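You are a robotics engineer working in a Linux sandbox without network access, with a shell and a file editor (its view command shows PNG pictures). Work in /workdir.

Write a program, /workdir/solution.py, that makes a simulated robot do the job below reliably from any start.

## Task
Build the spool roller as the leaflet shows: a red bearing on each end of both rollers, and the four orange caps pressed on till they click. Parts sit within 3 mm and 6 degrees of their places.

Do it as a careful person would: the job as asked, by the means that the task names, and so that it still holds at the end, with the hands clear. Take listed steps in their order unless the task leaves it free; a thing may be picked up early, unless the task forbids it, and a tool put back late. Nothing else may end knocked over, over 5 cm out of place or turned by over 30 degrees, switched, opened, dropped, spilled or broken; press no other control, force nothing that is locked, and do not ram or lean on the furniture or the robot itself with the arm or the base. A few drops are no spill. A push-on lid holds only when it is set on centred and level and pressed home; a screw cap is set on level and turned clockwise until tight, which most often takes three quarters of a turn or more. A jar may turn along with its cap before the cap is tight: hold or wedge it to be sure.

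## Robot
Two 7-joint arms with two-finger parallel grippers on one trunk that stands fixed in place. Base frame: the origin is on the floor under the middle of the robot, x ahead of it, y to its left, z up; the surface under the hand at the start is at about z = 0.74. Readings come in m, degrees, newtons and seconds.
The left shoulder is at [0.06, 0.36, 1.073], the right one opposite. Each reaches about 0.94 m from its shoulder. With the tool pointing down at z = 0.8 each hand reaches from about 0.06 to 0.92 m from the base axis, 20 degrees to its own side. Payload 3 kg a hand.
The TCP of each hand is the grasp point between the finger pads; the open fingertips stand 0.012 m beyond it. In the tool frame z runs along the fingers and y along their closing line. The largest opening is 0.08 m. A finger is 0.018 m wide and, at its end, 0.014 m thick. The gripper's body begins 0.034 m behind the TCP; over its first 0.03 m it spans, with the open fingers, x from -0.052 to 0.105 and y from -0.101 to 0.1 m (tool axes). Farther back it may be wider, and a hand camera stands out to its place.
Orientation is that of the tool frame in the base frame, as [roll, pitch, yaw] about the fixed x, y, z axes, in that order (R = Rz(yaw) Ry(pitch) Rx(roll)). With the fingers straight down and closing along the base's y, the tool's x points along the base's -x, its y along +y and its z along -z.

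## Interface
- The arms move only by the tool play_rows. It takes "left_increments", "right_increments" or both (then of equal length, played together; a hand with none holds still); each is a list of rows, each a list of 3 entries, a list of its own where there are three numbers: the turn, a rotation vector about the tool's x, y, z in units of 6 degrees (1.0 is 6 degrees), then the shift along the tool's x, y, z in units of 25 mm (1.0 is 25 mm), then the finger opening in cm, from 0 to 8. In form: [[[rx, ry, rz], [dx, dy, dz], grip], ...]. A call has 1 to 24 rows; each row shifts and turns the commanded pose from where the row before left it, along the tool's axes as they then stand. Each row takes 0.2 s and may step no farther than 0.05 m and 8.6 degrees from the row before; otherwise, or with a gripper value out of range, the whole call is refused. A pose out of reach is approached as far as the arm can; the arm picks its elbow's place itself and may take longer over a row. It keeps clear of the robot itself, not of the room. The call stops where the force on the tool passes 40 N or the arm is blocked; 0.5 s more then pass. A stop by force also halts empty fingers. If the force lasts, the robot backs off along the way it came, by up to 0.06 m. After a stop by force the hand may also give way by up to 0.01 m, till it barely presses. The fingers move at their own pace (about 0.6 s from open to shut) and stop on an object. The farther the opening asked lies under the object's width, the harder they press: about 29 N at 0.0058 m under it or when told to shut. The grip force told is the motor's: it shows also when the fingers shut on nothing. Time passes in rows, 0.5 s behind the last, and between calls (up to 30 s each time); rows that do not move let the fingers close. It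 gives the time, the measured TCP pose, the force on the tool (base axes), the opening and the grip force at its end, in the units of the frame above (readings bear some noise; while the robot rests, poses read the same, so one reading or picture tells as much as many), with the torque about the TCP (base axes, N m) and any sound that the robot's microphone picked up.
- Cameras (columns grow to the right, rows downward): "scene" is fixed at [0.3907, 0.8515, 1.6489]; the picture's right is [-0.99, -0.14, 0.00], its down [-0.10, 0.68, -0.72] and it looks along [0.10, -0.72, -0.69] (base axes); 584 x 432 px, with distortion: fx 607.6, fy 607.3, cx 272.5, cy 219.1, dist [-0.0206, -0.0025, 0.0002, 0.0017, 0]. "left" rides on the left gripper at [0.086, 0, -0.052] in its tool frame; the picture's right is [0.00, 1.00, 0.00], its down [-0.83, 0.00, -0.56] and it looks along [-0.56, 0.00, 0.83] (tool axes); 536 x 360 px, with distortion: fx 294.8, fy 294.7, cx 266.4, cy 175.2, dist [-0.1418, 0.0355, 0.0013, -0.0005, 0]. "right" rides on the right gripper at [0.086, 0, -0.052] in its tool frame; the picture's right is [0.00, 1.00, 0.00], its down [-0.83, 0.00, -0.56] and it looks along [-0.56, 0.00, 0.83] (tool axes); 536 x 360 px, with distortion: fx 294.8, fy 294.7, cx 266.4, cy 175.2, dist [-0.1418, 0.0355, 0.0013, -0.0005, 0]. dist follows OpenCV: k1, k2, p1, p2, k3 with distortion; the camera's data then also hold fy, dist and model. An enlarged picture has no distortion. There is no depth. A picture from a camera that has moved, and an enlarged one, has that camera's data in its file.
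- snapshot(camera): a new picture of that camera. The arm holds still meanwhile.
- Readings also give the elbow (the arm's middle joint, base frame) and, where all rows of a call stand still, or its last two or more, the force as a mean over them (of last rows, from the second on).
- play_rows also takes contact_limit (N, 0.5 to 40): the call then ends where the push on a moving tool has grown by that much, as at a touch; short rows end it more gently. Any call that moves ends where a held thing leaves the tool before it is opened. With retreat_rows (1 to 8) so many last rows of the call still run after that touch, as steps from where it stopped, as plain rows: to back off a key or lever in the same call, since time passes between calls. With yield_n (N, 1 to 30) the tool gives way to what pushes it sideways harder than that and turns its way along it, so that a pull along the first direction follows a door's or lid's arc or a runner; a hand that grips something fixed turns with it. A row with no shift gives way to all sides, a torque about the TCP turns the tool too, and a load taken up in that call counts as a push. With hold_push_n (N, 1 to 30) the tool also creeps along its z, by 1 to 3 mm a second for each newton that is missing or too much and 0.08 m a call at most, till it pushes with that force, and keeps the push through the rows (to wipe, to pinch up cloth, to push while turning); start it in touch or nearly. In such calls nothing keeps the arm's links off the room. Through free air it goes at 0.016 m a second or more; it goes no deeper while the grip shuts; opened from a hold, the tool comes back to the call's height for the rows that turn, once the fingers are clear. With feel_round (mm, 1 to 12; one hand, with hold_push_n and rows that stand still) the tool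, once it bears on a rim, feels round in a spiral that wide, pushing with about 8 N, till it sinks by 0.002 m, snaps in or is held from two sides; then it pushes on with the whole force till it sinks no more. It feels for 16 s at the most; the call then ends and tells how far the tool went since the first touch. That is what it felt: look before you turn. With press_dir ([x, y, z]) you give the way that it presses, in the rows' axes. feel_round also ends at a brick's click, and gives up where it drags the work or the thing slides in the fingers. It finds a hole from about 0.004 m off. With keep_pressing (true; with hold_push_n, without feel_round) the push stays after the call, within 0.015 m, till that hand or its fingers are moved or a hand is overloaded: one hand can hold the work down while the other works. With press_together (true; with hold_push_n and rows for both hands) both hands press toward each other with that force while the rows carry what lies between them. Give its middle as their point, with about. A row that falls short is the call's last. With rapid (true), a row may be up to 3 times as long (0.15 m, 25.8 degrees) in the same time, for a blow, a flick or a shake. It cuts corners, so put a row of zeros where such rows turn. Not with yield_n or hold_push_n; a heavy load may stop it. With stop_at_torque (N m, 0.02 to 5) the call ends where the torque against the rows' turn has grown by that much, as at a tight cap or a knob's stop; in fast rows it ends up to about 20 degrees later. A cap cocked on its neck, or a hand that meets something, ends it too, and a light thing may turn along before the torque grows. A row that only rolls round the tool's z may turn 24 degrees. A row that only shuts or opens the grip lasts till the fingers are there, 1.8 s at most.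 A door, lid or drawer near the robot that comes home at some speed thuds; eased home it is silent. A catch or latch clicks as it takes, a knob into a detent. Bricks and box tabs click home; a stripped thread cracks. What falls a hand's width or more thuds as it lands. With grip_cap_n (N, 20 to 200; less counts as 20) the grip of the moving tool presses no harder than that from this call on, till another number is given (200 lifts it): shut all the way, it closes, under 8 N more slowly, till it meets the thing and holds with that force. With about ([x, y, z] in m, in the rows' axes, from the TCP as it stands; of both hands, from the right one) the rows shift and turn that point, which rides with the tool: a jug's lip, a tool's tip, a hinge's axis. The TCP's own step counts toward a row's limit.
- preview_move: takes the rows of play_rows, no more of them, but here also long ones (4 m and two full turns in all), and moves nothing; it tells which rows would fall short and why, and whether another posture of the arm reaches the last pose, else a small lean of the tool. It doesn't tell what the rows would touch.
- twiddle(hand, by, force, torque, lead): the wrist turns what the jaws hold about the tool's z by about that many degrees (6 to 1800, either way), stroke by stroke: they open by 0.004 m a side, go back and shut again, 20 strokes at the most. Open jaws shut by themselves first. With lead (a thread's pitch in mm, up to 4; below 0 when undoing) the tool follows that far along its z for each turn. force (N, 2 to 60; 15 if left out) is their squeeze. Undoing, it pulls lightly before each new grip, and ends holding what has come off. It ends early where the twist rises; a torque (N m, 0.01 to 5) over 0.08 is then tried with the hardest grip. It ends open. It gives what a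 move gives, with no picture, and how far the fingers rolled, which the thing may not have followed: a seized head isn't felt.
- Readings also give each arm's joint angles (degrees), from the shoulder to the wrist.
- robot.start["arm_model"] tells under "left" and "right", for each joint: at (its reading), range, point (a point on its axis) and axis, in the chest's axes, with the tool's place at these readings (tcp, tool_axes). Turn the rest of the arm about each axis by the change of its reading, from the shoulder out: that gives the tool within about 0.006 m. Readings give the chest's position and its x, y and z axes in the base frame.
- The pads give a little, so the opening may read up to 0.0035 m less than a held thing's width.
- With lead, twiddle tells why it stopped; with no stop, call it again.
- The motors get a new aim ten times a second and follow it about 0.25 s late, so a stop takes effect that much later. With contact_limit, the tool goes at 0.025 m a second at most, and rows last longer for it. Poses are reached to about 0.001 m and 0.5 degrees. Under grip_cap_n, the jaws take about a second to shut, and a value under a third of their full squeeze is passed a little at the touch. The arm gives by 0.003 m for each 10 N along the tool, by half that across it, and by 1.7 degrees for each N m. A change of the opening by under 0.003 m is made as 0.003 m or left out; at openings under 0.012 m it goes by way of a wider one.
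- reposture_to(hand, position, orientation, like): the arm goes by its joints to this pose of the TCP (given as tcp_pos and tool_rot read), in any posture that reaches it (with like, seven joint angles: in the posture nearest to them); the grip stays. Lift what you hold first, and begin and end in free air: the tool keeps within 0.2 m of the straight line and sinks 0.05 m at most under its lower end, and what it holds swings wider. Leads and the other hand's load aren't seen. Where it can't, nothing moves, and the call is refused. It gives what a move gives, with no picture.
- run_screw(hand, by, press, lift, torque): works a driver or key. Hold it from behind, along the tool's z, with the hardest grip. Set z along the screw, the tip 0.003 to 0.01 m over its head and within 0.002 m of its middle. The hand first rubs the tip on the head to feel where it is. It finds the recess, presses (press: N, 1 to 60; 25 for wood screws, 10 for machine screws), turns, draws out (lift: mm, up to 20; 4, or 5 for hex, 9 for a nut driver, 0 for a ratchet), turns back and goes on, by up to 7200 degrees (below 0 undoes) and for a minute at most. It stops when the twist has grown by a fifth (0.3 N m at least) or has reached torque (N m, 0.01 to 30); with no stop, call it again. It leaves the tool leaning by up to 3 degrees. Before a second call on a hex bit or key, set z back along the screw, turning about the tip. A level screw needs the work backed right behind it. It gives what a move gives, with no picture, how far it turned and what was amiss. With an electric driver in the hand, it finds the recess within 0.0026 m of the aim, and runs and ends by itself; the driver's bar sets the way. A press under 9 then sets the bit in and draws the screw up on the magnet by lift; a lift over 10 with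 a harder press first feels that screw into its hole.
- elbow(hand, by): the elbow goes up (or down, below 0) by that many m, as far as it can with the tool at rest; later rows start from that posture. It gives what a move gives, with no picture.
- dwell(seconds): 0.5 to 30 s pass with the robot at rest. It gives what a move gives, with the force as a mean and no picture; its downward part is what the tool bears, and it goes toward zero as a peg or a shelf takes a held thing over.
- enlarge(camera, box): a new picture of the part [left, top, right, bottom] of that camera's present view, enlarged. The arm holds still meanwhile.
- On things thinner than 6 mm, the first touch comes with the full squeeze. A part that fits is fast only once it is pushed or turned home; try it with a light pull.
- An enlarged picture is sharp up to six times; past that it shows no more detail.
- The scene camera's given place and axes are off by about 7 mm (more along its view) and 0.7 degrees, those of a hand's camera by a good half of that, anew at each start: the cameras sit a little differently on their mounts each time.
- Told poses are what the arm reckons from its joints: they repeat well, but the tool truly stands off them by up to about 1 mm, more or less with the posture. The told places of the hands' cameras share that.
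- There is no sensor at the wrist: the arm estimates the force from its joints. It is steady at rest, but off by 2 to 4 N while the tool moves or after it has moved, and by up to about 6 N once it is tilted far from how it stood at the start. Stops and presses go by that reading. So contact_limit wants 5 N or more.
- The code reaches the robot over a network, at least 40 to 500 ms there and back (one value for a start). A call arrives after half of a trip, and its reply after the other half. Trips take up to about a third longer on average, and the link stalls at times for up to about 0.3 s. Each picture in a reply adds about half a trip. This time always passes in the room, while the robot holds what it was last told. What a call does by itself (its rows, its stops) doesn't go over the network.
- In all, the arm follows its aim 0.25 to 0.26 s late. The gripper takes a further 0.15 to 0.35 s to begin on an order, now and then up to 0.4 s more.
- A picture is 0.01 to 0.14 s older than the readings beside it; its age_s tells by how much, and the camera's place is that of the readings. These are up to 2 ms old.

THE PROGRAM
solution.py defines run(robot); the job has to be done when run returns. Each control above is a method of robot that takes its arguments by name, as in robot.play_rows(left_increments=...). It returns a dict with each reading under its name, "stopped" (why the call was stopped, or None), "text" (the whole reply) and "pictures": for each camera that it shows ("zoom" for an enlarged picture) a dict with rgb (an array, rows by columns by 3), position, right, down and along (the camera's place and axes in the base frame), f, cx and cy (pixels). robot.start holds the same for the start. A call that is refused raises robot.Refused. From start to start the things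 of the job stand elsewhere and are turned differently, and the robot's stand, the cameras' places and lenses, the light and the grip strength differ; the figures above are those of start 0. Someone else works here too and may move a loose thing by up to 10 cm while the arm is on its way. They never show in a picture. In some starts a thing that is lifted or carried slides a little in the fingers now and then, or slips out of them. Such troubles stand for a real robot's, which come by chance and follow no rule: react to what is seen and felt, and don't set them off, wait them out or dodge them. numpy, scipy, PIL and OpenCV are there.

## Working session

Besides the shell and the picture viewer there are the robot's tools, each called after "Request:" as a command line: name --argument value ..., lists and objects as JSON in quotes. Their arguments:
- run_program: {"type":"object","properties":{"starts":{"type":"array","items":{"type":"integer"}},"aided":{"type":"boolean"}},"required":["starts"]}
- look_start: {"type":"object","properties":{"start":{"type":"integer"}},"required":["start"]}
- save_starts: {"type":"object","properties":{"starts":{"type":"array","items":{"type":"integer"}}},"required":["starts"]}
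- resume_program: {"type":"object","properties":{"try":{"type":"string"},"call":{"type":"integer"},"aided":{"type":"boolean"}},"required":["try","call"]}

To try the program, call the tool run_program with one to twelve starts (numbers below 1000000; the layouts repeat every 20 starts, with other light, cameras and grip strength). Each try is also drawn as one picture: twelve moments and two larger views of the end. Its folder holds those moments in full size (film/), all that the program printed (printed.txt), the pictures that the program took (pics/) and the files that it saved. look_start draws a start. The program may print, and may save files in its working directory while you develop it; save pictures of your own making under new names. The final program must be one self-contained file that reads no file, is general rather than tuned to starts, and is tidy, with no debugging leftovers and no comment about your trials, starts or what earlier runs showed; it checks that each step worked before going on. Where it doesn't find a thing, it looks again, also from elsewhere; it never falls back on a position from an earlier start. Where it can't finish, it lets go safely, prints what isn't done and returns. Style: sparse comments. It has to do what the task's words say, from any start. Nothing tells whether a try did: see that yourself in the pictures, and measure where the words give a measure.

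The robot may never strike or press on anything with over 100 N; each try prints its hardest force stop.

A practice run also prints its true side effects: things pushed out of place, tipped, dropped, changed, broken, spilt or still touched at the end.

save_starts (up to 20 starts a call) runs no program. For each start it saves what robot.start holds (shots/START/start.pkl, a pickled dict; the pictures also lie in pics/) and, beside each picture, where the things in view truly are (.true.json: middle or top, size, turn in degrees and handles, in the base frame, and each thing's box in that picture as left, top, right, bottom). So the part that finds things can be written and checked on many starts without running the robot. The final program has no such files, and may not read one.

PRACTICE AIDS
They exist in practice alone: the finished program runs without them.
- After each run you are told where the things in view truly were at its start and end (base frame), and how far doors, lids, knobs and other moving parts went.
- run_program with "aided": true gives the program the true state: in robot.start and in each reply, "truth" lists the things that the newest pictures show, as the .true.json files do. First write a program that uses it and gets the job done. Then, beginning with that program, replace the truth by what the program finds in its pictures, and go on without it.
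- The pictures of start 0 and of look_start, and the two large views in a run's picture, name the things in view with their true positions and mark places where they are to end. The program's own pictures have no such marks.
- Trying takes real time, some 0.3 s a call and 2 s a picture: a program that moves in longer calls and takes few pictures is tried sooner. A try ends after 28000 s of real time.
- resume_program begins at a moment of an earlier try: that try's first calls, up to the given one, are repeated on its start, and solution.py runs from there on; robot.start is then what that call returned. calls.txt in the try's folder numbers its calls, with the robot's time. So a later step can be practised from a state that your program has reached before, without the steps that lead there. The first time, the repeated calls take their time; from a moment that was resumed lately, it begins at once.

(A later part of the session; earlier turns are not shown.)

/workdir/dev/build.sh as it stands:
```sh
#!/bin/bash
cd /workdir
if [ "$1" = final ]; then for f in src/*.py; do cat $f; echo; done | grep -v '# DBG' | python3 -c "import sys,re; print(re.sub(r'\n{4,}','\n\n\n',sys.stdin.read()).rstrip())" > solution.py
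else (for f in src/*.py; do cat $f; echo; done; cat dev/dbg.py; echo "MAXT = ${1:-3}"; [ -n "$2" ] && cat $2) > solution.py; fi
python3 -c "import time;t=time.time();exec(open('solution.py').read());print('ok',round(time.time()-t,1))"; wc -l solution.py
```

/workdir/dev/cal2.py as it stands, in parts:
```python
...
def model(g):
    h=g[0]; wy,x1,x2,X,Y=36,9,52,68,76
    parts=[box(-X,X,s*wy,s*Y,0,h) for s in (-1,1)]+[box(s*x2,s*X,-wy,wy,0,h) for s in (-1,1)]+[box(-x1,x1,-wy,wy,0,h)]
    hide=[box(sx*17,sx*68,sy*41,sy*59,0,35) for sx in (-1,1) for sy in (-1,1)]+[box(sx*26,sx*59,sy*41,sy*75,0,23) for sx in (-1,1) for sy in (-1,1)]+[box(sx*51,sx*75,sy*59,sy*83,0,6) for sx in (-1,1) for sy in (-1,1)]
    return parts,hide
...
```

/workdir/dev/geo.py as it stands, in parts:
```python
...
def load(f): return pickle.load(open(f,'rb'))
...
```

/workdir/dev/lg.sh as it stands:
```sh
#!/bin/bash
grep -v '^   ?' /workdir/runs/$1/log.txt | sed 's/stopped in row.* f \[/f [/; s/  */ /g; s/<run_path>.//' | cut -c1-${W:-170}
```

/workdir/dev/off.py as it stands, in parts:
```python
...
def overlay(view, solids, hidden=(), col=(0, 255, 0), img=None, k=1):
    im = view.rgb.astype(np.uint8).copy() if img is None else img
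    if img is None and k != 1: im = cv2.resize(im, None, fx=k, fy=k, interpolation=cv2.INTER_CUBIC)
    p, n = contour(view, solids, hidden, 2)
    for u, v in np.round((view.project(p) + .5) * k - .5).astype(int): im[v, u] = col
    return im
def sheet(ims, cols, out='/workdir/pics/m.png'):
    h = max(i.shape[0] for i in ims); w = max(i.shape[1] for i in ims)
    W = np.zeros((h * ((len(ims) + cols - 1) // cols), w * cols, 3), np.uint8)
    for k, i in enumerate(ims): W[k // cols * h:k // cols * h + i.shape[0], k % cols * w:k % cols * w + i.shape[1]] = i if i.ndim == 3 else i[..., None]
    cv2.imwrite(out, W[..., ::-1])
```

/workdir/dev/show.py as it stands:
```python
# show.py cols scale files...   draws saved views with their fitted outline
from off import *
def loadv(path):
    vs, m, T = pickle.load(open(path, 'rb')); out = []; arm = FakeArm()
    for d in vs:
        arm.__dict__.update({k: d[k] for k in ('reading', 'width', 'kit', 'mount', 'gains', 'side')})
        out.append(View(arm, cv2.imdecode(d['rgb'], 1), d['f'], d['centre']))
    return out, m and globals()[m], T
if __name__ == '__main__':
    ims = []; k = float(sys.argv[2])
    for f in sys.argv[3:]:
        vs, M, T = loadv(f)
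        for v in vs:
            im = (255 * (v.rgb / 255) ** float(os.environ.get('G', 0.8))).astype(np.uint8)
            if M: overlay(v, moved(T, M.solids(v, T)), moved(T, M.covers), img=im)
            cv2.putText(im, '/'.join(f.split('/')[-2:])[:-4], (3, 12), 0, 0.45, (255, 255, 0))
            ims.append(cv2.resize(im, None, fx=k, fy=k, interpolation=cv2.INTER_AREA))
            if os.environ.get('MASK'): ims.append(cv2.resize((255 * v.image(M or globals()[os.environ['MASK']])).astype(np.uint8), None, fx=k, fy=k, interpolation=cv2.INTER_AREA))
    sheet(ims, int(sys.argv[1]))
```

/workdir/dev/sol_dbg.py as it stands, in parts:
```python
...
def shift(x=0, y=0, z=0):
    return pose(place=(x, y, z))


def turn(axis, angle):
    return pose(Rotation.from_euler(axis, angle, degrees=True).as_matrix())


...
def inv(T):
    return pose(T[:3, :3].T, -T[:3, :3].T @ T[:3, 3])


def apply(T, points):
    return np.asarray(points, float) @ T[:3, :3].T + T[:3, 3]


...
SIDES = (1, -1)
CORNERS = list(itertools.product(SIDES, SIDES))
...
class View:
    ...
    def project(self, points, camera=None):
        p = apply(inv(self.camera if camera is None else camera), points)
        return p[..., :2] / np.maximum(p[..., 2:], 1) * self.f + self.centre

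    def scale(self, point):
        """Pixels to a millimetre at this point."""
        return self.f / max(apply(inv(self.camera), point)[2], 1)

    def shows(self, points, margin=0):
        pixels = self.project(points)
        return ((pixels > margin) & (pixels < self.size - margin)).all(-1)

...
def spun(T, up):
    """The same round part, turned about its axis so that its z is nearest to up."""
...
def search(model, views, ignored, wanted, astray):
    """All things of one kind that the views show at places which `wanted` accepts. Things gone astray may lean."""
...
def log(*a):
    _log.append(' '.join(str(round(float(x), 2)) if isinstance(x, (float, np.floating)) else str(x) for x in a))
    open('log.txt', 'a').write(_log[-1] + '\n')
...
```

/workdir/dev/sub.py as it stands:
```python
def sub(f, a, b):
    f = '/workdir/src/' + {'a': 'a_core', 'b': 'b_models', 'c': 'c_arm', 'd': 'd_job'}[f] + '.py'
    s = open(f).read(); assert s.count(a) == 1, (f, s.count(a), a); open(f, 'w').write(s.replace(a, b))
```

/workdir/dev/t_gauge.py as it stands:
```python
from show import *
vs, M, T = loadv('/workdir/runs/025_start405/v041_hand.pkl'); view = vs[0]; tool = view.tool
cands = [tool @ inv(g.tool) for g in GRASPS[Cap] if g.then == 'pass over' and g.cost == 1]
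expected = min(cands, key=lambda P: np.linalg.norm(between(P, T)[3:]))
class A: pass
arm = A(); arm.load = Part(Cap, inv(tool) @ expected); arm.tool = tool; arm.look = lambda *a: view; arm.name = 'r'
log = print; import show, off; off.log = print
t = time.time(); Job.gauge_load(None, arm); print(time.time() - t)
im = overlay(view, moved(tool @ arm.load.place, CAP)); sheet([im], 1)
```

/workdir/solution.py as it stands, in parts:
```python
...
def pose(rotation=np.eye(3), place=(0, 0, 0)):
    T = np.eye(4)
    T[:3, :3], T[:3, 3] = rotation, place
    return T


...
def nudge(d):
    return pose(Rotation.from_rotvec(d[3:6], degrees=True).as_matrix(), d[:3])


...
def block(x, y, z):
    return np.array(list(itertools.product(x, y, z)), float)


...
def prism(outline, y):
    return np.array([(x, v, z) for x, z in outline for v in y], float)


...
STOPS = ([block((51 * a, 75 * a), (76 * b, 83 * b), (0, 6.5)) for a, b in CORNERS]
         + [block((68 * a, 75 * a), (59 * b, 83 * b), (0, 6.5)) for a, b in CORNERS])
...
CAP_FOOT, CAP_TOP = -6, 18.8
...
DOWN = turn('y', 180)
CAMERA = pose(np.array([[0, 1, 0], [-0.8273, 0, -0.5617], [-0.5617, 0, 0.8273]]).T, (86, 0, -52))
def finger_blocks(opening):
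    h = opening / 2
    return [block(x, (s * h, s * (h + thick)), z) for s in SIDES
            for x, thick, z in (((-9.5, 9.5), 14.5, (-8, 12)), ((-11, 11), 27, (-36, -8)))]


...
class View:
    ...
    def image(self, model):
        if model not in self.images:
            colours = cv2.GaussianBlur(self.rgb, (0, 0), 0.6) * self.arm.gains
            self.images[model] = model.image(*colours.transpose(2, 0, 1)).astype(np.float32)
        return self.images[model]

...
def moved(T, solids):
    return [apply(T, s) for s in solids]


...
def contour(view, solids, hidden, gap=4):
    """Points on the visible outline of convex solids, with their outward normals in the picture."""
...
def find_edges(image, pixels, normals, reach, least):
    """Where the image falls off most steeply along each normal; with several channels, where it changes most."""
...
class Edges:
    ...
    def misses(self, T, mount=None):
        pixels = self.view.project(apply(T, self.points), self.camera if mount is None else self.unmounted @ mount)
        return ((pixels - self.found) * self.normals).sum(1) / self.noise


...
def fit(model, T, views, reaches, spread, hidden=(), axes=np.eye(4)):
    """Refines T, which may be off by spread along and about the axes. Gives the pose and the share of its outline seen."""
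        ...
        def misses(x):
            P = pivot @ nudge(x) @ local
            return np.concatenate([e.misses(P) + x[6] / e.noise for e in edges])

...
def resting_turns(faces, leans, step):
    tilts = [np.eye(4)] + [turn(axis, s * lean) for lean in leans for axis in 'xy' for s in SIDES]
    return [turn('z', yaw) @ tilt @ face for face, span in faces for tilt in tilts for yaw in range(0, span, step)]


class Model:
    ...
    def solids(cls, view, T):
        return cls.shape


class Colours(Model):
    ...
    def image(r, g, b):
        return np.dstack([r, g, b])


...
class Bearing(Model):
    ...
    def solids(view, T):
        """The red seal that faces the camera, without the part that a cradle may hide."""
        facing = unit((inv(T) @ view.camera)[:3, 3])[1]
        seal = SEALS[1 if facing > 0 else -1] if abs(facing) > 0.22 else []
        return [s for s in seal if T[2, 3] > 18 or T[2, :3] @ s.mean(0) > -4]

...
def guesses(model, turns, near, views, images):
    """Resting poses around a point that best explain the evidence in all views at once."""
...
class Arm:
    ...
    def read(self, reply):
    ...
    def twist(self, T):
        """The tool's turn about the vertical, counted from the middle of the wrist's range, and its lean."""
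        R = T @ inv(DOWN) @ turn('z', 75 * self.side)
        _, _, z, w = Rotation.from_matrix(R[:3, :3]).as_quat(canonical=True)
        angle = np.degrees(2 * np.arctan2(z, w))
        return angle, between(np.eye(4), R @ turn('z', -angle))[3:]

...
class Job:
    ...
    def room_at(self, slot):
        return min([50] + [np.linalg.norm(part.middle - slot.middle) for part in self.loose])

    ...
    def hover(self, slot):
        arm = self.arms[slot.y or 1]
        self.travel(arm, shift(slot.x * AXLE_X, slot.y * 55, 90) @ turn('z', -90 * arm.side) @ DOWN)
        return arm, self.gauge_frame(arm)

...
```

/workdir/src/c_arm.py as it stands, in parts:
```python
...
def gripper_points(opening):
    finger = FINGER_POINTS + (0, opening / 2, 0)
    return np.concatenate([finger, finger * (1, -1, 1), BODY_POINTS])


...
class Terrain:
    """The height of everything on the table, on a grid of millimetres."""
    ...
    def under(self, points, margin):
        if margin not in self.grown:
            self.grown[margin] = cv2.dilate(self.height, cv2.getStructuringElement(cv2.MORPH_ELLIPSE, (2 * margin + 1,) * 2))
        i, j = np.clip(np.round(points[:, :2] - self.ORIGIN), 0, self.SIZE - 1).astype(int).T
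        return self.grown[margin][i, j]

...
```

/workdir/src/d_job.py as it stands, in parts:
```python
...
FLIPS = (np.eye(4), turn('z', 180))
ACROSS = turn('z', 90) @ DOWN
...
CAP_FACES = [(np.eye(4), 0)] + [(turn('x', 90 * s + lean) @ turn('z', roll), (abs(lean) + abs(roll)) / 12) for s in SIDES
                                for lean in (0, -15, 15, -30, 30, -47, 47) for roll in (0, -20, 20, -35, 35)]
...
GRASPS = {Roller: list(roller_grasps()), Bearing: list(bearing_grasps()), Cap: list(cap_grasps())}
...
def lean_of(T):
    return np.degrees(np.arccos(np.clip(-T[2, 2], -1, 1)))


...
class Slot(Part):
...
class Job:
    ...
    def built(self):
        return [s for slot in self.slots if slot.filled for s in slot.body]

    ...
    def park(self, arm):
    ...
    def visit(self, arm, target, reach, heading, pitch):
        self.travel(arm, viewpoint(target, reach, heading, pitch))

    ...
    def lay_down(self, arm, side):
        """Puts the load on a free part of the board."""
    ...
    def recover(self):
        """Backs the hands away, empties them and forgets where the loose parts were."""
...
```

View /workdir/pics/m.png

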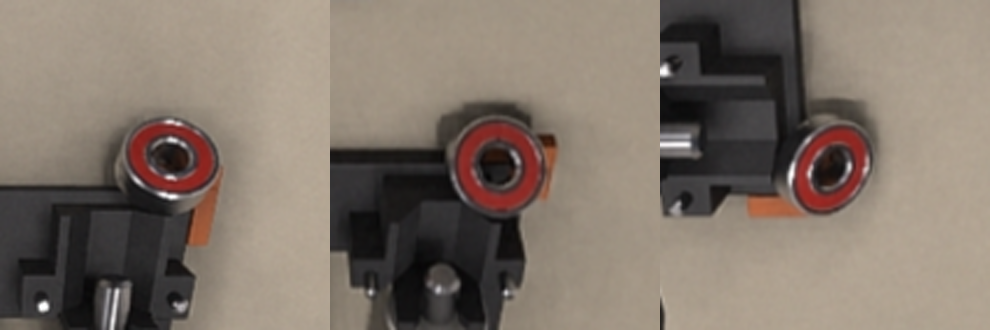

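```bash
cd /workdir && awk '/DROP bearing/{c=1} c' runs/033_start707/log.txt | awk '/TROUBLE.*no bearing/{c++} c==1' | grep -i "bearing" | sed 's/  */ /g' | cut -c1-140 | head; cat > dev/t_b707.py <<'E'
from show import *
f=sorted(glob.glob('/workdir/runs/033_start707/v*survey.pkl'))
for g in f[-2:]:
    vs,_,_=loadv(g)
    if vs[0].arm.side==1: break
job=Job.__new__(Job); job.slots=[Slot(Roller, x, 0) for x in SIDES] + [Slot(Bearing, x, y) for x, y in CORNERS]
for s in job.slots: s.filled = not (s.model is Bearing and (s.x,s.y)==(1,1))
parts=search(Bearing, vs, job.built(), lambda p: -200<p[0]<165 and p[1]>-15, True)
terrain=Terrain(job.built(), np.full(1600,200))
ims=[]
for p in parts:
    print(p.middle, p.place[:3,1])
    best=[]
    for g in GRASPS[Bearing]:
        tool=p.place@g.tool
        if tool[2,2]<-0.7:
            pts=gripper_points(g.opening); pts=apply(tool,np.concatenate([pts,pts-(0,0,12)]))
            c=pts[:,2]-terrain.under(pts,1); best.append((round(c.min(),1),g.then,g.opening,round(lean_of(tool)),pts[c.argmin()].round(),tool[:3,1].round(2)))
    for b in sorted(best,key=lambda b:-b[0])[:6]: print(b)
    for v in vs:
        q=np.array([56,84,11.])
        if v.shows(q,20):
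            u=v.project(q); r=int(35*v.scale(q)); im=overlay(v,p.body,k=3)
            ims.append(cv2.resize(cv2.getRectSubPix(im,(6*r,6*r),tuple(map(float,3*u+1))),(330,330),interpolation=cv2.INTER_AREA))
sheet(ims,3)
E
cd dev; python3 t_b707.py
```

```text
TROUBLE <run_path>.Trouble: no bearing can be grasped
 ? bearing [57.68 85.31 10. ] 249 0.92 [55.83 83.87 11.64]
left sees bearing [55.83 83.87 11.64] tilt 49.0 [-0.2 -0.2 -1.1]
 ? bearing [ -39.73 -263.61 10. ] 47 0.12 [ -39.98 -268.93 14.7 ]
[56.25 83.86 11.16] [0.03 0.75 0.66]
(np.float64(-10.5), 'put in', 38, 45, array([36., 76., 13.]), array([ 0.95,  0.18, -0.26]))
(np.float64(-10.5), 'put in', 33, 45, array([36., 76., 13.]), array([ 0.95,  0.18, -0.26]))
(np.float64(-10.6), 'put in', 38, 45, array([56., 40., 31.]), array([ 0.95,  0.18, -0.26]))
(np.float64(-10.6), 'put in', 33, 45, array([56., 40., 31.]), array([ 0.95,  0.18, -0.26]))
(np.float64(-10.6), 'put in', 38, 45, array([48., 34., 31.]), array([ 0.95,  0.18, -0.26]))
(np.float64(-10.6), 'put in', 33, 45, array([48., 34., 31.]), array([ 0.95,  0.18, -0.26]))
```

```bash
cd /workdir/dev && python3 - <<'E'
from sub import sub
sub('d', '''        yield Grasp(tool, 26, opening, 3 + 4 * (depth - 9.4) + (38 - opening) / 5, 'pass over')
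''', '''        yield Grasp(tool, 26, opening, 3 + 4 * (depth - 9.4) + (38 - opening) / 5, 'pass over')
    for flip, spin, pitch, depth in itertools.product(FLIPS, range(0, 360, 15), (-60, -45, -25, 25, 45, 60), (7, 10)):
        tool = flip @ turn('y', spin) @ ACROSS @ turn('y', pitch) @ shift(z=-depth)
        yield Grasp(tool, 26, 34, 6 + depth + abs(pitch) / 20, 'lay down')
''')
sub('d', '''        faces = CAP_FACES if load.model is Cap else [(np.eye(4), 0)]
''', '''        faces, hold = (CAP_FACES, load.place) if load.model is Cap else (ROUND_FACES[load.model], spun(load.place, (0, 0, -1)))
''')
sub('d', '''            tool = place @ inv(load.place)
''', '''            tool = place @ inv(hold)
''')
sub('d', '''

class Grasp:
''', '''ROUND_FACES = {Roller: [(np.eye(4), 0)], Bearing: [(turn('x', lean), abs(lean) / 30) for lean in (0, -90, 90, -60, 60)]}


class Grasp:
''')
E
python3 t_b707.py; grep -n -B3 -A3 "^ROUND_FACES" ../src/d_job.py; cd ..; tail -2 runs/033_start707/calls.txt
cat > dev/x_resume.py <<'E'
_run = run
def run(robot):
    robot.start.setdefault('pictures', {})
    for n in ('left', 'right'):
        robot.start['pictures'][n] = robot.snapshot(camera=n)['pictures'][n]
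    _run(robot)
E
dev/build.sh 8 dev/x_resume.py
```

```text
[56.25 83.86 11.16] [0.03 0.75 0.66]
(np.float64(2.6), 'lay down', 34, 12, array([ 29., 100.,   3.]), array([-0.96,  0.21, -0.2 ]))
(np.float64(2.6), 'lay down', 34, 12, array([ 29., 100.,   3.]), array([ 0.96, -0.21,  0.2 ]))
(np.float64(0.3), 'lay down', 34, 21, array([29., 99.,  0.]), array([-0.96,  0.21, -0.2 ]))
(np.float64(0.3), 'lay down', 34, 21, array([29., 99.,  0.]), array([ 0.96, -0.21,  0.2 ]))
(np.float64(-0.4), 'lay down', 34, 12, array([29., 99., -0.]), array([-0.96,  0.21, -0.2 ]))
(np.float64(-0.4), 'lay down', 34, 12, array([29., 99., -0.]), array([ 0.96, -0.21,  0.2 ]))
5-# Ways to set a cap down, with their costs: upright, or near enough to its side to fall onto it.
6-CAP_FACES = [(np.eye(4), 0)] + [(turn('x', 90 * s + lean) @ turn('z', roll), (abs(lean) + abs(roll)) / 12) for s in SIDES
7-                                for lean in (0, -15, 15, -30, 30, -47, 47) for roll in (0, -20, 20, -35, 35)]
8:ROUND_FACES = {Roller: [(np.eye(4), 0)], Bearing: [(turn('x', lean), abs(lean) / 30) for lean in (0, -90, 90, -60, 60)]}
9-
10-
11-class Grasp:
378 691.7 s play_rows
379 694.5 s play_rows
ok 0.8
1483 solution.py
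```

Request:
resume_program --try "033_start707" --call 379 --aided true

```text
start 707: the program ran to its end; ended at 1041 s after 176 calls; force stops 0; side effects: none; picture: runs/034_start707/film.png
truly, at the start (base frame, m): white roller middle [0.56, 0.075, 0.771], turned -179.0 degrees; white roller middle [0.56, -0.335, 0.771], turned -179.0 degrees; red ball bearing middle [0.485, 0.02, 0.765], turned 179.0 degrees; red ball bearing middle [0.485, 0.1, 0.765], turned 179.0 degrees; red ball bearing middle [0.485, -0.28, 0.765], turned 179.0 degrees; red ball bearing middle [0.485, -0.36, 0.765], turned 179.0 degrees; orange bearing cap middle [0.387, 0.019, 0.758], turned -164.0 degrees; orange bearing cap middle [0.318, 0.188, 0.746], turned 174.0 degrees; orange bearing cap middle [0.422, -0.294, 0.758], turned -52.0 degrees; orange bearing cap middle [0.441, -0.393, 0.758], turned 107.0 degrees; black roller frame middle [0.48, -0.13, 0.769], turned -90.0 degrees; spool roller kit board middle [0.48, -0.13, 0.753], turned -90.0 degrees; blue cloth middle [0.664, 0.315, 0.763], its own corners [[0.587, 0.339, 0.741], [0.594, 0.226, 0.747], [0.741, 0.349, 0.741], [0.648, 0.377, 0.758]], 21% lying open; leaflet middle [0.766, -0.18, 0.873], turned -80.0 degrees
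truly, at the end (base frame, m): white roller middle [0.438, -0.128, 0.78], turned 0.0 degrees; white roller middle [0.522, -0.129, 0.78], turned 0.0 degrees; red ball bearing middle [0.439, -0.08, 0.78], turned 0.0 degrees; red ball bearing middle [0.431, 0.059, 0.756], turned 125.0 degrees; red ball bearing middle [0.522, -0.179, 0.78], turned -176.0 degrees; red ball bearing middle [0.438, -0.178, 0.78], turned 173.0 degrees; orange bearing cap middle [0.387, 0.019, 0.758], turned -164.0 degrees; orange bearing cap middle [0.318, 0.188, 0.746], turned 174.0 degrees; orange bearing cap middle [0.422, -0.294, 0.758], turned -53.0 degrees; orange bearing cap middle [0.441, -0.393, 0.758], turned 109.0 degrees; black roller frame middle [0.48, -0.13, 0.769], turned -90.0 degrees; spool roller kit board middle [0.48, -0.13, 0.753], turned -90.0 degrees; blue cloth middle [0.664, 0.315, 0.763], its own corners [[0.587, 0.339, 0.741], [0.594, 0.226, 0.747], [0.741, 0.349, 0.741], [0.648, 0.377, 0.758]], 21% lying open; leaflet middle [0.766, -0.18, 0.873], turned -80.0 degrees
Starting a step over: no bearing can be grasped.
Starting a step over: the left arm cannot reach its goal.
Starting a step over: the left arm cannot reach its goal.
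Starting a step over: the left arm cannot reach its goal.
Starting a step over: the left arm cannot reach its goal.
Starting a step over: the left arm cannot reach its goal.
Giving up: the work makes no headway.
Not done: bearing, cap, cap, cap, cap
```

```bash
cd /workdir && W=150 dev/lg.sh 034_start707 | grep -v 'sees cap\|bare' | awk '/no bearing/{c=1} c' | head -32
```

```text
TROUBLE Trouble: no bearing can be grasped
left sees bearing [56.17 82.27 10.96] tilt 45.0 [ 0.2 -0.9 -0.7]
plan left bearing [56.17 82.27 10.96] cost 32.3 19.0 lean 18 twist -30
left recheck [-0.03 -0.56 0.58 -1.21 -3.81 -3.16] 0.99 0.97
 truth [ 0.1 -1.7 -0.7]
left at grasp [ 0.61 0.54 -0.19 0. 0.03 0.1 ]
left grip bearing w 25.2 for 26
left lay down [-50. 190. 10.46] lean 0.03
left go error [12.87 -3.25 6.39 -0. -0.5 0.04]
left go error [13.41 -1.75 5.94 0.1 -0.6 -0.06]
left go error [13.32 -2.05 5.83 0.1 -0.6 -0.06]
TROUBLE Trouble: the left arm cannot reach its goal
left go error [13.32 -2.05 5.83 0.1 -0.6 -0.06]
left go error [13.32 -2.05 5.83 0.1 -0.6 -0.06]
left go error [13.32 -2.05 5.83 0.1 -0.6 -0.06]
TROUBLE Trouble: the left arm cannot reach its goal
left go error [13.32 -2.05 5.83 0.1 -0.6 -0.06]
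left go error [13.32 -2.05 5.83 0.1 -0.6 -0.06]
left go error [13.32 -2.05 5.83 0.1 -0.6 -0.06]
TROUBLE Trouble: the left arm cannot reach its goal
left go error [13.32 -2.05 5.83 0.1 -0.6 -0.06]
left go error [13.32 -2.05 5.83 0.1 -0.6 -0.06]
left go error [13.32 -2.05 5.83 0.1 -0.6 -0.06]
TROUBLE Trouble: the left arm cannot reach its goal
left go error [13.32 -2.05 5.83 0.1 -0.6 -0.06]
left go error [13.32 -2.05 5.83 0.1 -0.6 -0.06]
left go error [13.32 -2.05 5.83 0.1 -0.6 -0.06]
TROUBLE Trouble: the left arm cannot reach its goal
```

```bash
cd /workdir && W=170 dev/lg.sh 034_start707 | tail -4; cd dev; python3 - <<'E'
from sub import sub
sub('d', "    def park(self, arm):\n", "    def park(self, arm, anew=False):\n")
sub('d', "            if arm.flipped or abs(arm.joints[0]) > 75", "            if anew or arm.flipped or abs(arm.joints[0]) > 75")
sub('d', '''        """Backs the hands away, empties them and forgets where the loose parts were."""''', '''        """Backs the hands away, empties them, untangles the arms and forgets where the loose parts were."""''')
sub('d', '''            if arm.load:
                self.lay_down(arm, arm.side)

''', '''            if arm.load:
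                self.lay_down(arm, arm.side)
        for arm in self.arms.values():
            self.park(arm, anew=True)

''')
sub('c', "log(self.name, 'go error', error)", "log(self.name, 'go error', error, self.joints)")
E
cd ..; dev/build.sh 8 dev/x_resume.py
```

```text
left go error [13.32 -2.05 5.83 0.1 -0.6 -0.06]
left go error [13.32 -2.05 5.83 0.1 -0.6 -0.06]
left go error [13.32 -2.05 5.83 0.1 -0.6 -0.06]
TROUBLE Trouble: the left arm cannot reach its goal
ok 2.0
1485 solution.py
```

Request:
resume_program --try "033_start707" --call 379 --aided true

```text
start 707: the program ran to its end; ended at 1390 s after 343 calls; force stops 0; side effects: none; picture: runs/035_start707/film.png
truly, at the start (base frame, m): white roller middle [0.56, 0.075, 0.771], turned -179.0 degrees; white roller middle [0.56, -0.335, 0.771], turned -179.0 degrees; red ball bearing middle [0.485, 0.02, 0.765], turned 179.0 degrees; red ball bearing middle [0.485, 0.1, 0.765], turned 179.0 degrees; red ball bearing middle [0.485, -0.28, 0.765], turned 179.0 degrees; red ball bearing middle [0.485, -0.36, 0.765], turned 179.0 degrees; orange bearing cap middle [0.387, 0.019, 0.758], turned -164.0 degrees; orange bearing cap middle [0.318, 0.188, 0.746], turned 174.0 degrees; orange bearing cap middle [0.422, -0.294, 0.758], turned -52.0 degrees; orange bearing cap middle [0.441, -0.393, 0.758], turned 107.0 degrees; black roller frame middle [0.48, -0.13, 0.769], turned -90.0 degrees; spool roller kit board middle [0.48, -0.13, 0.753], turned -90.0 degrees; blue cloth middle [0.664, 0.315, 0.763], its own corners [[0.587, 0.339, 0.741], [0.594, 0.226, 0.747], [0.741, 0.349, 0.741], [0.648, 0.377, 0.758]], 21% lying open; leaflet middle [0.766, -0.18, 0.873], turned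 -80.0 degrees
truly, at the end (base frame, m): white roller middle [0.438, -0.13, 0.78], turned 0.0 degrees; white roller middle [0.522, -0.131, 0.78], turned 0.0 degrees; red ball bearing middle [0.438, -0.081, 0.78], turned -2.0 degrees; red ball bearing middle [0.522, -0.081, 0.78], turned -180.0 degrees; red ball bearing middle [0.522, -0.18, 0.78], turned 164.0 degrees; red ball bearing middle [0.438, -0.18, 0.78], turned 169.0 degrees; orange bearing cap middle [0.522, -0.18, 0.787], turned 90.0 degrees; orange bearing cap middle [0.438, -0.18, 0.787], turned 90.0 degrees; orange bearing cap middle [0.438, -0.081, 0.787], turned -89.0 degrees; orange bearing cap middle [0.522, -0.081, 0.787], turned -90.0 degrees; black roller frame middle [0.48, -0.13, 0.769], turned -90.0 degrees; spool roller kit board middle [0.48, -0.13, 0.753], turned -90.0 degrees; blue cloth middle [0.664, 0.315, 0.763], its own corners [[0.587, 0.339, 0.741], [0.594, 0.226, 0.747], [0.741, 0.349, 0.741], [0.648, 0.377, 0.758]], 21% lying open; leaflet middle [0.766, -0.18, 0.873], turned -80.0 degrees
Starting a step over: a cap is no longer where it was.
The spool roller is built.
```

```bash
cd /workdir && grep -c "go error" runs/035_start707/log.txt; tail -32 runs/034_start707/calls.txt | tr '\n' ';' | sed 's/play_rows/p/g'; cat > dev/x_stuck.py <<'E'
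def run(robot):
    print([l for l in robot.start['text'].splitlines() if 'joint' in l or 'tcp' in l or 'rot' in l or 'short' in l or 'row' in l])
    robot.start.setdefault('pictures', {})
    for n in ('left', 'right'):
        robot.start['pictures'][n] = robot.snapshot(camera=n)['pictures'][n]
    job = Job(robot)
    for a in job.arms.values(): a.kit = shift(480, -130, 752); a.posture = [20.5, -6.1, 5.2, 121.5, 0.6, 64.6, 25.4] if a.side == 1 else [1.3, -10.1, 3.8, 132.6, 0.8, 57.5, 4.6]
    job.located, job.bare = True, np.full(1600, 200)
    job.recover()
    job.visit(job.arms[1], (0, 15, 0), 200, -90, 5); print(job.arms[1].joints)
E
dev/build.sh 8 dev/x_stuck.py
```

```text
0
524 980.4 s enlarge;525 983.7 s preview_move;526 986.7 s p;527 992.2 s p;528 992.7 s enlarge;529 994.7 s p;530 996.9 s p;531 998.5 s p;532 1000.3 s p;533 1001.3 s preview_move;534 1004.2 s p;535 1005.7 s p;536 1007.3 s p;537 1009.1 s p;538 1011.6 s p;539 1012.9 s p;540 1014.2 s p;541 1015.5 s p;542 1016.8 s p;543 1017.9 s p;544 1019.2 s p;545 1020.4 s p;546 1021.6 s p;547 1023.0 s p;548 1024.3 s p;549 1025.4 s p;550 1026.8 s p;551 1028.0 s p;552 1029.1 s p;553 1034.0 s p;554 1038.2 s p;555 1041.0 s p;ok 1.6
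1489 solution.py
```

Request:
resume_program --try "034_start707" --call 540 --aided true

```text
start 707: the program ran to its end; ended at 1034 s after 7 calls; force stops 0; side effects: none; picture: runs/036_start707/film.png
truly, at the start (base frame, m): white roller middle [0.56, 0.075, 0.771], turned -179.0 degrees; white roller middle [0.56, -0.335, 0.771], turned -179.0 degrees; red ball bearing middle [0.485, 0.02, 0.765], turned 179.0 degrees; red ball bearing middle [0.485, 0.1, 0.765], turned 179.0 degrees; red ball bearing middle [0.485, -0.28, 0.765], turned 179.0 degrees; red ball bearing middle [0.485, -0.36, 0.765], turned 179.0 degrees; orange bearing cap middle [0.387, 0.019, 0.758], turned -164.0 degrees; orange bearing cap middle [0.318, 0.188, 0.746], turned 174.0 degrees; orange bearing cap middle [0.422, -0.294, 0.758], turned -52.0 degrees; orange bearing cap middle [0.441, -0.393, 0.758], turned 107.0 degrees; black roller frame middle [0.48, -0.13, 0.769], turned -90.0 degrees; spool roller kit board middle [0.48, -0.13, 0.753], turned -90.0 degrees; blue cloth middle [0.664, 0.315, 0.763], its own corners [[0.587, 0.339, 0.741], [0.594, 0.226, 0.747], [0.741, 0.349, 0.741], [0.648, 0.377, 0.758]], 21% lying open; leaflet middle [0.766, -0.18, 0.873], turned -80.0 degrees
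truly, at the end (base frame, m): white roller middle [0.438, -0.13, 0.78], turned 0.0 degrees; white roller middle [0.522, -0.129, 0.78], turned 0.0 degrees; red ball bearing middle [0.439, -0.08, 0.78], turned 1.0 degrees; red ball bearing middle [0.425, 0.063, 0.756], turned 121.0 degrees; red ball bearing middle [0.522, -0.179, 0.78], turned -174.0 degrees; red ball bearing middle [0.438, -0.178, 0.78], turned 177.0 degrees; orange bearing cap middle [0.387, 0.019, 0.758], turned -164.0 degrees; orange bearing cap middle [0.318, 0.188, 0.746], turned 174.0 degrees; orange bearing cap middle [0.422, -0.294, 0.758], turned -53.0 degrees; orange bearing cap middle [0.441, -0.393, 0.758], turned 109.0 degrees; black roller frame middle [0.48, -0.129, 0.769], turned -90.0 degrees; spool roller kit board middle [0.48, -0.13, 0.753], turned -90.0 degrees; leaflet middle [0.766, -0.18, 0.873], turned -80.0 degrees
['left_tcp_pos: [0.4733, -0.0856, 0.8653]', 'left_tool_rot: [-179.4, -4.3, 89.7]', 'left_joint angles: [163.7, -89.3, -89.8, 105.5, -88.7, 94.3, -1.0]', 'left hand out of reach, approached as far as the arm can: row 1 (row 1: joint 1 at its end (1 is at the shoulder); short by 0.015 m and 1.0 degrees)', 'right_tcp_pos: [0.3989, -0.5596, 1.0189]', 'right_tool_rot: [-180.0, 0.1, -135.1]', 'right_joint angles: [-65.5, -28.0, 34.6, 150.4, 19.1, 54.7, -90.4]', "left joints allow a turn about the tool's z of: [200.0, -120.0]"]
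[75.4, 33.4, -29.4, 107.6, 17.0, 47.9, -52.4]
```

```bash
cd /workdir/dev && python3 - <<'E'
from sub import sub
sub('c', '''        """A wrist that has turned over, as it may close to the trunk, soon runs into its limits."""
        return abs(self.joints[4]) > 120
''', '''        """A shoulder or wrist that has turned over, as it may close to the trunk, soon runs into its limits."""
        return abs(self.joints[0]) > 125 or abs(self.joints[4]) > 120
''')
E
cd .. && dev/build.sh final && cat > dev/lint.py <<'E'
import ast, collections, re
src = open('/workdir/solution.py').read(); tree = ast.parse(src)
for fn in ast.walk(tree):
    if isinstance(fn, ast.FunctionDef):
        st = {n.id for n in ast.walk(fn) if isinstance(n, ast.Name) and isinstance(n.ctx, ast.Store)} | {a.arg for a in fn.args.args}
        ld = {n.id for n in ast.walk(fn) if isinstance(n, ast.Name) and isinstance(n.ctx, ast.Load)}
        u = st - ld - {'_', 'self', 'cls'}
        if u: print('unused in', fn.name, u)
words = collections.Counter(re.findall(r'[A-Za-z_]\w*', src))
for n in ast.walk(tree):
    names = [n.name] if isinstance(n, (ast.FunctionDef, ast.ClassDef)) else [n.attr] if isinstance(n, ast.Attribute) and isinstance(n.ctx, ast.Store) else [n.id] if isinstance(n, ast.Name) and isinstance(n.ctx, ast.Store) else [a.asname or a.name for a in n.names] if isinstance(n, (ast.Import, ast.ImportFrom)) else []
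    for x in names:
        if words[x] < 2: print('once', x)
for i, l in enumerate(src.splitlines(), 1):
    if len(l) > 120: print(i, len(l), l)
E
python3 dev/lint.py
```

```text
ok 1.5
1422 solution.py
unused in solids {'T', 'view'}
once run
90 124        + [prism([(13.35 * s, 5.4), (13.35 * s, CAP_TOP), (5.4 * s, CAP_TOP), (5.4 * s, 13.35)], (-6.3, 6.3)) for s in SIDES]
112 122     return finger_blocks(opening) + [block((-32, 32), (-102, 102), (-110, -34)), block((-55, -30), (-16, 16), (-95, -60)),
215 128     slopes = [gaussian_filter1d(map_coordinates(c, [q[..., 1], q[..., 0]], order=1, mode='nearest').mean(2), 2, axis=1, order=1)
230 126         found, good = find_edges(view.image(source), view.project(points), normals, max(2, round(reach * scale)), source.edge)
244 127             points, normals = contour(view, moved(T, model.solids(view, T)), [*moved(T, model.covers), *view.fingers, *hidden])
261 123     """Refines T, which may be off by spread along and about the axes. Gives the pose and the share of its outline seen."""
292 122             return np.concatenate([e.misses(kit, mount) for e in frame] + [e.misses(e.view.tool, mount) for e in fingers])
355 122     turns = resting_turns([(turn('x', 90), 360), (np.eye(4), 180), (turn('x', 180), 180), (turn('y', 90), 360)], [28], 15)
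460 123     plan = cv2.remap(np.minimum(grey, np.percentile(grey, 70)), u, v, cv2.INTER_LINEAR, borderValue=float(np.median(grey)))
538 130                 fitted = [fit(model, T, views, (4, 2, 1), spread, ignored)[0] for T in guesses(model, turns, near, views, images)]
595 125             self.grown[margin] = cv2.dilate(self.height, cv2.getStructuringElement(cv2.MORPH_ELLIPSE, (2 * margin + 1,) * 2))
616 125     return shift(*target) @ turn('z', heading) @ turn('y', pitch) @ DOWN @ pose(place=-CAMERA[:3, 3] - reach * CAMERA[:3, 2])
663 123         path = [nudge(np.r_[v[:3], v[4:]]) @ turn('z', v[3] - 75 * self.side) @ DOWN for v in np.linspace(a, b, count + 1)]
718 131         """A move through free air that ends slowly. The aim is known only by dead reckoning, so it is drawn toward the reading."""
803 121 CAP_FACES = [(np.eye(4), 0)] + [(turn('x', 90 * s + lean) @ turn('z', roll), (abs(lean) + abs(roll)) / 12) for s in SIDES
820 140     for flip, spin, along, depth, opening in itertools.product(FLIPS, (0, 5, -5, 10, -10, 15, -15, 20, -20), (4, 7, 0), (9, 7.5), (38, 33)):
912 122             return Terrain(self.built() + [s for part in self.loose if part is not without for s in part.body], self.bare)
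999 127                     self.loose = [p for p in self.loose if p.model is not model or np.linalg.norm(p.middle - part.middle) > 12]
1051 126         hidden = self.built() + [s for p in self.loose for s in p.body] + (moved(arm.tool, arm.load.body) if arm.load else [])
1062 135         hidden = STOPS + [s for other in self.slots if other.filled and other.model is model and other is not slot for s in other.body]
1064 130         T, share = fit(model, seat, [view], (6, 3, 1.5, 1), spread, hidden + (moved(arm.tool, arm.load.body) if arm.load else []))
1145 127         faces, hold = (CAP_FACES, load.place) if load.model is Cap else (ROUND_FACES[load.model], spun(load.place, (0, 0, -1)))
1167 124         """Holds the load out at a slant and brings the other hand near. Gives the pose in which that hand would take it."""
1173 123             give = min((P @ inv(H) for P in places for H in holds), key=lambda T: lean_of(T) + abs(giver.twist(T)[0]) / 10)
1321 133         top = min((frame @ slot.place @ shift(z=CAP_TOP + 12) @ flip @ ACROSS for flip in FLIPS), key=lambda T: abs(arm.twist(T)[0]))
1345 124                 {Roller: self.check_roller, Bearing: self.push_bearing, Cap: self.press_cap}[model](slot, *self.hover(slot))
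```

```bash
cd /workdir/dev && cp -r ../src src_bak_036 && python3 - <<'E'
from sub import sub
sub('a', '''       + [prism([(13.35 * s, 5.4), (13.35 * s, CAP_TOP), (5.4 * s, CAP_TOP), (5.4 * s, 13.35)], (-6.3, 6.3)) for s in SIDES]
''', '''       + [prism([(13.35 * s, 5.4), (13.35 * s, CAP_TOP), (5.4 * s, CAP_TOP), (5.4 * s, 13.35)], (-6.3, 6.3))
          for s in SIDES]
''')
sub('a', '''    return finger_blocks(opening) + [block((-32, 32), (-102, 102), (-110, -34)), block((-55, -30), (-16, 16), (-95, -60)),
                                     block((30, 107), (-18, 18), (-75, -36))]
''', '''    return finger_blocks(opening) + [block((-32, 32), (-102, 102), (-110, -34)),
                                     block((-55, -30), (-16, 16), (-95, -60)),
                                     block((30, 107), (-18, 18), (-75, -36))]
''')
sub('a', '''    slopes = [gaussian_filter1d(map_coordinates(c, [q[..., 1], q[..., 0]], order=1, mode='nearest').mean(2), 2, axis=1, order=1)
              for c in np.atleast_3d(image).transpose(2, 0, 1)]
''', '''    profiles = [map_coordinates(channel, [q[..., 1], q[..., 0]], order=1, mode='nearest').mean(2)
                for channel in np.atleast_3d(image).transpose(2, 0, 1)]
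    slopes = [gaussian_filter1d(profile, 2, axis=1, order=1) for profile in profiles]
''')
sub('a', '''        found, good = find_edges(view.image(source), view.project(points), normals, max(2, round(reach * scale)), source.edge)
''', '''        pixels = view.project(points)
        found, good = find_edges(view.image(source), pixels, normals, max(2, round(reach * scale)), source.edge)
''')
sub('a', '''            points, normals = contour(view, moved(T, model.solids(view, T)), [*moved(T, model.covers), *view.fingers, *hidden])
''', '''            covers = [*moved(T, model.covers), *view.fingers, *hidden]
            points, normals = contour(view, moved(T, model.solids(view, T)), covers)
''')
sub('a', '''"""Refines T, which may be off by spread along and about the axes. Gives the pose and the share of its outline seen."""''',
 '''"""Refines T, which may be off by spread along and about the axes. Also gives the share of the outline seen."""''')
sub('a', '''            return np.concatenate([e.misses(kit, mount) for e in frame] + [e.misses(e.view.tool, mount) for e in fingers])
''', '''            return np.concatenate([e.misses(kit, mount) for e in frame]
                                  + [e.misses(e.view.tool, mount) for e in fingers])
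''')
sub('b', '''    turns = resting_turns([(turn('x', 90), 360), (np.eye(4), 180), (turn('x', 180), 180), (turn('y', 90), 360)], [28], 15)
''', '''    faces = [(turn('x', 90), 360), (np.eye(4), 180), (turn('x', 180), 180), (turn('y', 90), 360)]
    turns = resting_turns(faces, [28], 15)
''')
sub('b', '''    plan = cv2.remap(np.minimum(grey, np.percentile(grey, 70)), u, v, cv2.INTER_LINEAR, borderValue=float(np.median(grey)))
''', '''    dimmed = np.minimum(grey, np.percentile(grey, 70))
    plan = cv2.remap(dimmed, u, v, cv2.INTER_LINEAR, borderValue=float(np.median(grey)))
''')
sub('b', '''                fitted = [fit(model, T, views, (4, 2, 1), spread, ignored)[0] for T in guesses(model, turns, near, views, images)]
''', '''                fitted = [fit(model, T, views, (4, 2, 1), spread, ignored)[0]
                          for T in guesses(model, turns, near, views, images)]
''')
sub('c', '''            self.grown[margin] = cv2.dilate(self.height, cv2.getStructuringElement(cv2.MORPH_ELLIPSE, (2 * margin + 1,) * 2))
''', '''            disc = cv2.getStructuringElement(cv2.MORPH_ELLIPSE, (2 * margin + 1,) * 2)
            self.grown[margin] = cv2.dilate(self.height, disc)
''')
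sub('c', '''    return shift(*target) @ turn('z', heading) @ turn('y', pitch) @ DOWN @ pose(place=-CAMERA[:3, 3] - reach * CAMERA[:3, 2])
''', '''    seen = CAMERA[:3, 3] + reach * CAMERA[:3, 2]
    return shift(*target) @ turn('z', heading) @ turn('y', pitch) @ DOWN @ shift(*-seen)
''')
sub('c', '''        path = [nudge(np.r_[v[:3], v[4:]]) @ turn('z', v[3] - 75 * self.side) @ DOWN for v in np.linspace(a, b, count + 1)]
''', '''        path = [nudge(np.r_[v[:3], v[4:]]) @ turn('z', v[3] - 75 * self.side) @ DOWN
                for v in np.linspace(a, b, count + 1)]
''')
sub('c', '''"""A move through free air that ends slowly. The aim is known only by dead reckoning, so it is drawn toward the reading."""''',
 '''"""A move through free air that ends slowly. The aim is only reckoned, so it is drawn toward the reading."""''')
sub('d', '''CAP_FACES = [(np.eye(4), 0)] + [(turn('x', 90 * s + lean) @ turn('z', roll), (abs(lean) + abs(roll)) / 12) for s in SIDES
                                for lean in (0, -15, 15, -30, 30, -47, 47) for roll in (0, -20, 20, -35, 35)]
ROUND_FACES = {Roller: [(np.eye(4), 0)], Bearing: [(turn('x', lean), abs(lean) / 30) for lean in (0, -90, 90, -60, 60)]}
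''', '''FACES = {Roller: [(np.eye(4), 0)],
         Bearing: [(turn('x', lean), abs(lean) / 30) for lean in (0, -90, 90, -60, 60)],
         Cap: [(np.eye(4), 0)] + [(turn('x', 90 * s + lean) @ turn('z', roll), (abs(lean) + abs(roll)) / 12)
                                  for s in SIDES for lean in (0, -15, 15, -30, 30, -47, 47)
                                  for roll in (0, -20, 20, -35, 35)]}
''')
sub('d', "# Ways to set a cap down, with", "# Ways to set a part down, with")
sub('d', "np.array([face[2, :3] for face, _ in CAP_FACES]), np.array([cost for _, cost in CAP_FACES])", "np.array([face[2, :3] for face, _ in FACES[Cap]]), np.array([cost for _, cost in FACES[Cap]])")
sub('d', '''        faces, hold = (CAP_FACES, load.place) if load.model is Cap else (ROUND_FACES[load.model], spun(load.place, (0, 0, -1)))
''', '''        faces, hold = FACES[load.model], load.place if load.model is Cap else spun(load.place, (0, 0, -1))
''')
sub('d', '''    for flip, spin, along, depth, opening in itertools.product(FLIPS, (0, 5, -5, 10, -10, 15, -15, 20, -20), (4, 7, 0), (9, 7.5), (38, 33)):
''', '''    spins = (0, 5, -5, 10, -10, 15, -15, 20, -20)
    for flip, spin, along, depth, opening in itertools.product(FLIPS, spins, (4, 7, 0), (9, 7.5), (38, 33)):
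''')
sub('d', '''            return Terrain(self.built() + [s for part in self.loose if part is not without for s in part.body], self.bare)
''', '''            return Terrain(self.built() + bodies(p for p in self.loose if p is not without), self.bare)
''')
sub('d', '''        return [s for slot in self.slots if slot.filled for s in slot.body]
''', '''        return bodies(slot for slot in self.slots if slot.filled)
''')
sub('b', '''def spun(T, up):''', '''def bodies(parts):
    return [solid for part in parts for solid in part.body]


def spun(T, up):''')
sub('d', '''                    self.loose = [p for p in self.loose if p.model is not model or np.linalg.norm(p.middle - part.middle) > 12]
                    self.loose.append(part)
''', '''                    self.loose = [p for p in self.loose if p.model is not model or p.gap(part) > 12] + [part]
''')
sub('b', '''        return apply(self.place, self.model.middle)
''', '''        return apply(self.place, self.model.middle)

    def gap(self, other):
        return np.linalg.norm(self.middle - other.middle)
''')
sub('b', "all(np.linalg.norm(part.middle - p.middle) > 7 for p in found)", "all(part.gap(p) > 7 for p in found)")
sub('d', "return np.linalg.norm(part.middle - self.middle) < 15", "return self.gap(part) < 15")
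sub('d', '''    def room_at(self, slot):
        return min([50] + [np.linalg.norm(part.middle - slot.middle) for part in self.loose])

''', '')
sub('d', "(s.y * arm.side, self.room_at(s))", "(s.y * arm.side, min([50] + [s.gap(p) for p in self.loose]))")
sub('d', '''                caps = [c for c in self.loose if c.model is Cap
                        and any(0 < np.linalg.norm(c.middle - p.middle) < p.model.size + 42 for p in parts)]
''', '''                caps = [c for c in self.loose if c.model is Cap and any(0 < c.gap(p) < model.size + 42 for p in parts)]
''')
sub('d', "hidden = STOPS + [s for p in self.loose if p is not part and p.model is model for s in p.body]", "hidden = STOPS + bodies(p for p in self.loose if p is not part and p.model is model)")
sub('d', "hidden = self.built() + [s for p in self.loose for s in p.body] + (moved(arm.tool, arm.load.body) if arm.load else [])", "hidden = self.built() + bodies(self.loose) + arm.carried")
sub('d', "hidden = STOPS + [s for other in self.slots if other.filled and other.model is model and other is not slot for s in other.body]", "hidden = STOPS + bodies(s for s in self.slots if s.filled and s.model is model and s is not slot) + arm.carried")
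sub('d', "spread, hidden + (moved(arm.tool, arm.load.body) if arm.load else []))", "spread, hidden)")
sub('c', '''    @property
    def points(self):''', '''    @property
    def carried(self):
        return moved(self.tool, self.load.body) if self.load else []

    @property
    def points(self):''')
sub('d', '''"""Holds the load out at a slant and brings the other hand near. Gives the pose in which that hand would take it."""''', '''"""Holds the load out at a slant and brings the other hand near. Gives the pose in which to take it."""''')
sub('d', '''            give = min((P @ inv(H) for P in places for H in holds), key=lambda T: lean_of(T) + abs(giver.twist(T)[0]) / 10)
''', '''            give = min((P @ inv(H) for P in places for H in holds), key=lambda T: lean_of(T) + giver.strain(T) / 10)
''')
sub('c', '''    def route(self, goal, terrain, start=None):
        """Up as far as needed, across without passing the wrist's limit, and down."""
        start = inv(self.kit) @ self.aim if start is None else start
        a, b = (np.r_[T[:3, 3], np.hstack(self.twist(T))] for T in (start, goal))
''', '''    def strain(self, T):
        return abs(self.twist(T)[0])

    def route(self, goal, terrain):
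        """Up as far as needed, across without passing the wrist's limit, and down."""
        a, b = (np.r_[T[:3, 3], np.hstack(self.twist(T))] for T in (inv(self.kit) @ self.aim, goal))
''')
sub('d', '''top = min((frame @ slot.place @ shift(z=CAP_TOP + 12) @ flip @ ACROSS for flip in FLIPS), key=lambda T: abs(arm.twist(T)[0]))''', '''top = min((frame @ slot.place @ shift(z=CAP_TOP + 12) @ flip @ ACROSS for flip in FLIPS), key=arm.strain)''')
sub('d', "for flip in FLIPS), key=lambda T: abs(arm.twist(T)[0]))", "for flip in FLIPS), key=arm.strain)")
sub('d', "twist, across = abs(arm.twist(tool)[0]), max", "twist, across = arm.strain(tool), max")
sub('d', "(arm.twist(tool)[0] / 90) ** 2", "(arm.strain(tool) / 90) ** 2")
sub('d', '''                {Roller: self.check_roller, Bearing: self.push_bearing, Cap: self.press_cap}[model](slot, *self.hover(slot))
''', '''                finish = {Roller: self.check_roller, Bearing: self.push_bearing, Cap: self.press_cap}[model]
                finish(slot, *self.hover(slot))
''')
sub('d', '''        spread, hidden = (5, 0.5, 5, 1, 12, 1), []
        T, share = fit(model, expected, [view], (3, 1.5, 1.5, 0.8), spread, hidden, tool)
''', '''        spread = (5, 0.5, 5, 1, 12, 1)
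        T, share = fit(model, expected, [view], (3, 1.5, 1.5, 0.8), spread, axes=tool)
''')
sub('d', "(4, 2, 0.8), spread, hidden, tool) for start in starts]", "(4, 2, 0.8), spread, axes=tool) for start in starts]")
E
grep -n "route(.*start\|CAP_FACES" ../src/*.py; cd .. && dev/build.sh final && python3 dev/lint.py; cd dev && python3 t_gauge.py && python3 t_b707.py | head -2; cd ..;  head -12 solution.py
```

```text
ok 1.4
1446 solution.py
unused in solids {'view', 'T'}
once run
r in hand [-0.57  0.68  6.92 -0.23 47.75  0.98] 0.98
2.680001974105835
[56.25 83.86 11.16] [0.03 0.75 0.66]
(np.float64(2.6), 'lay down', 34, 12, array([ 29., 100.,   3.]), array([-0.96,  0.21, -0.2 ]))
"""Builds the spool roller: two rollers, four bearings, four caps. Lengths are in mm, angles in degrees."""
import itertools

import cv2
import numpy as np
from scipy.ndimage import gaussian_filter1d, map_coordinates, minimum_filter1d
from scipy.optimize import least_squares
from scipy.spatial.transform import Rotation


# ---------------------------------------------------------------- geometry
```

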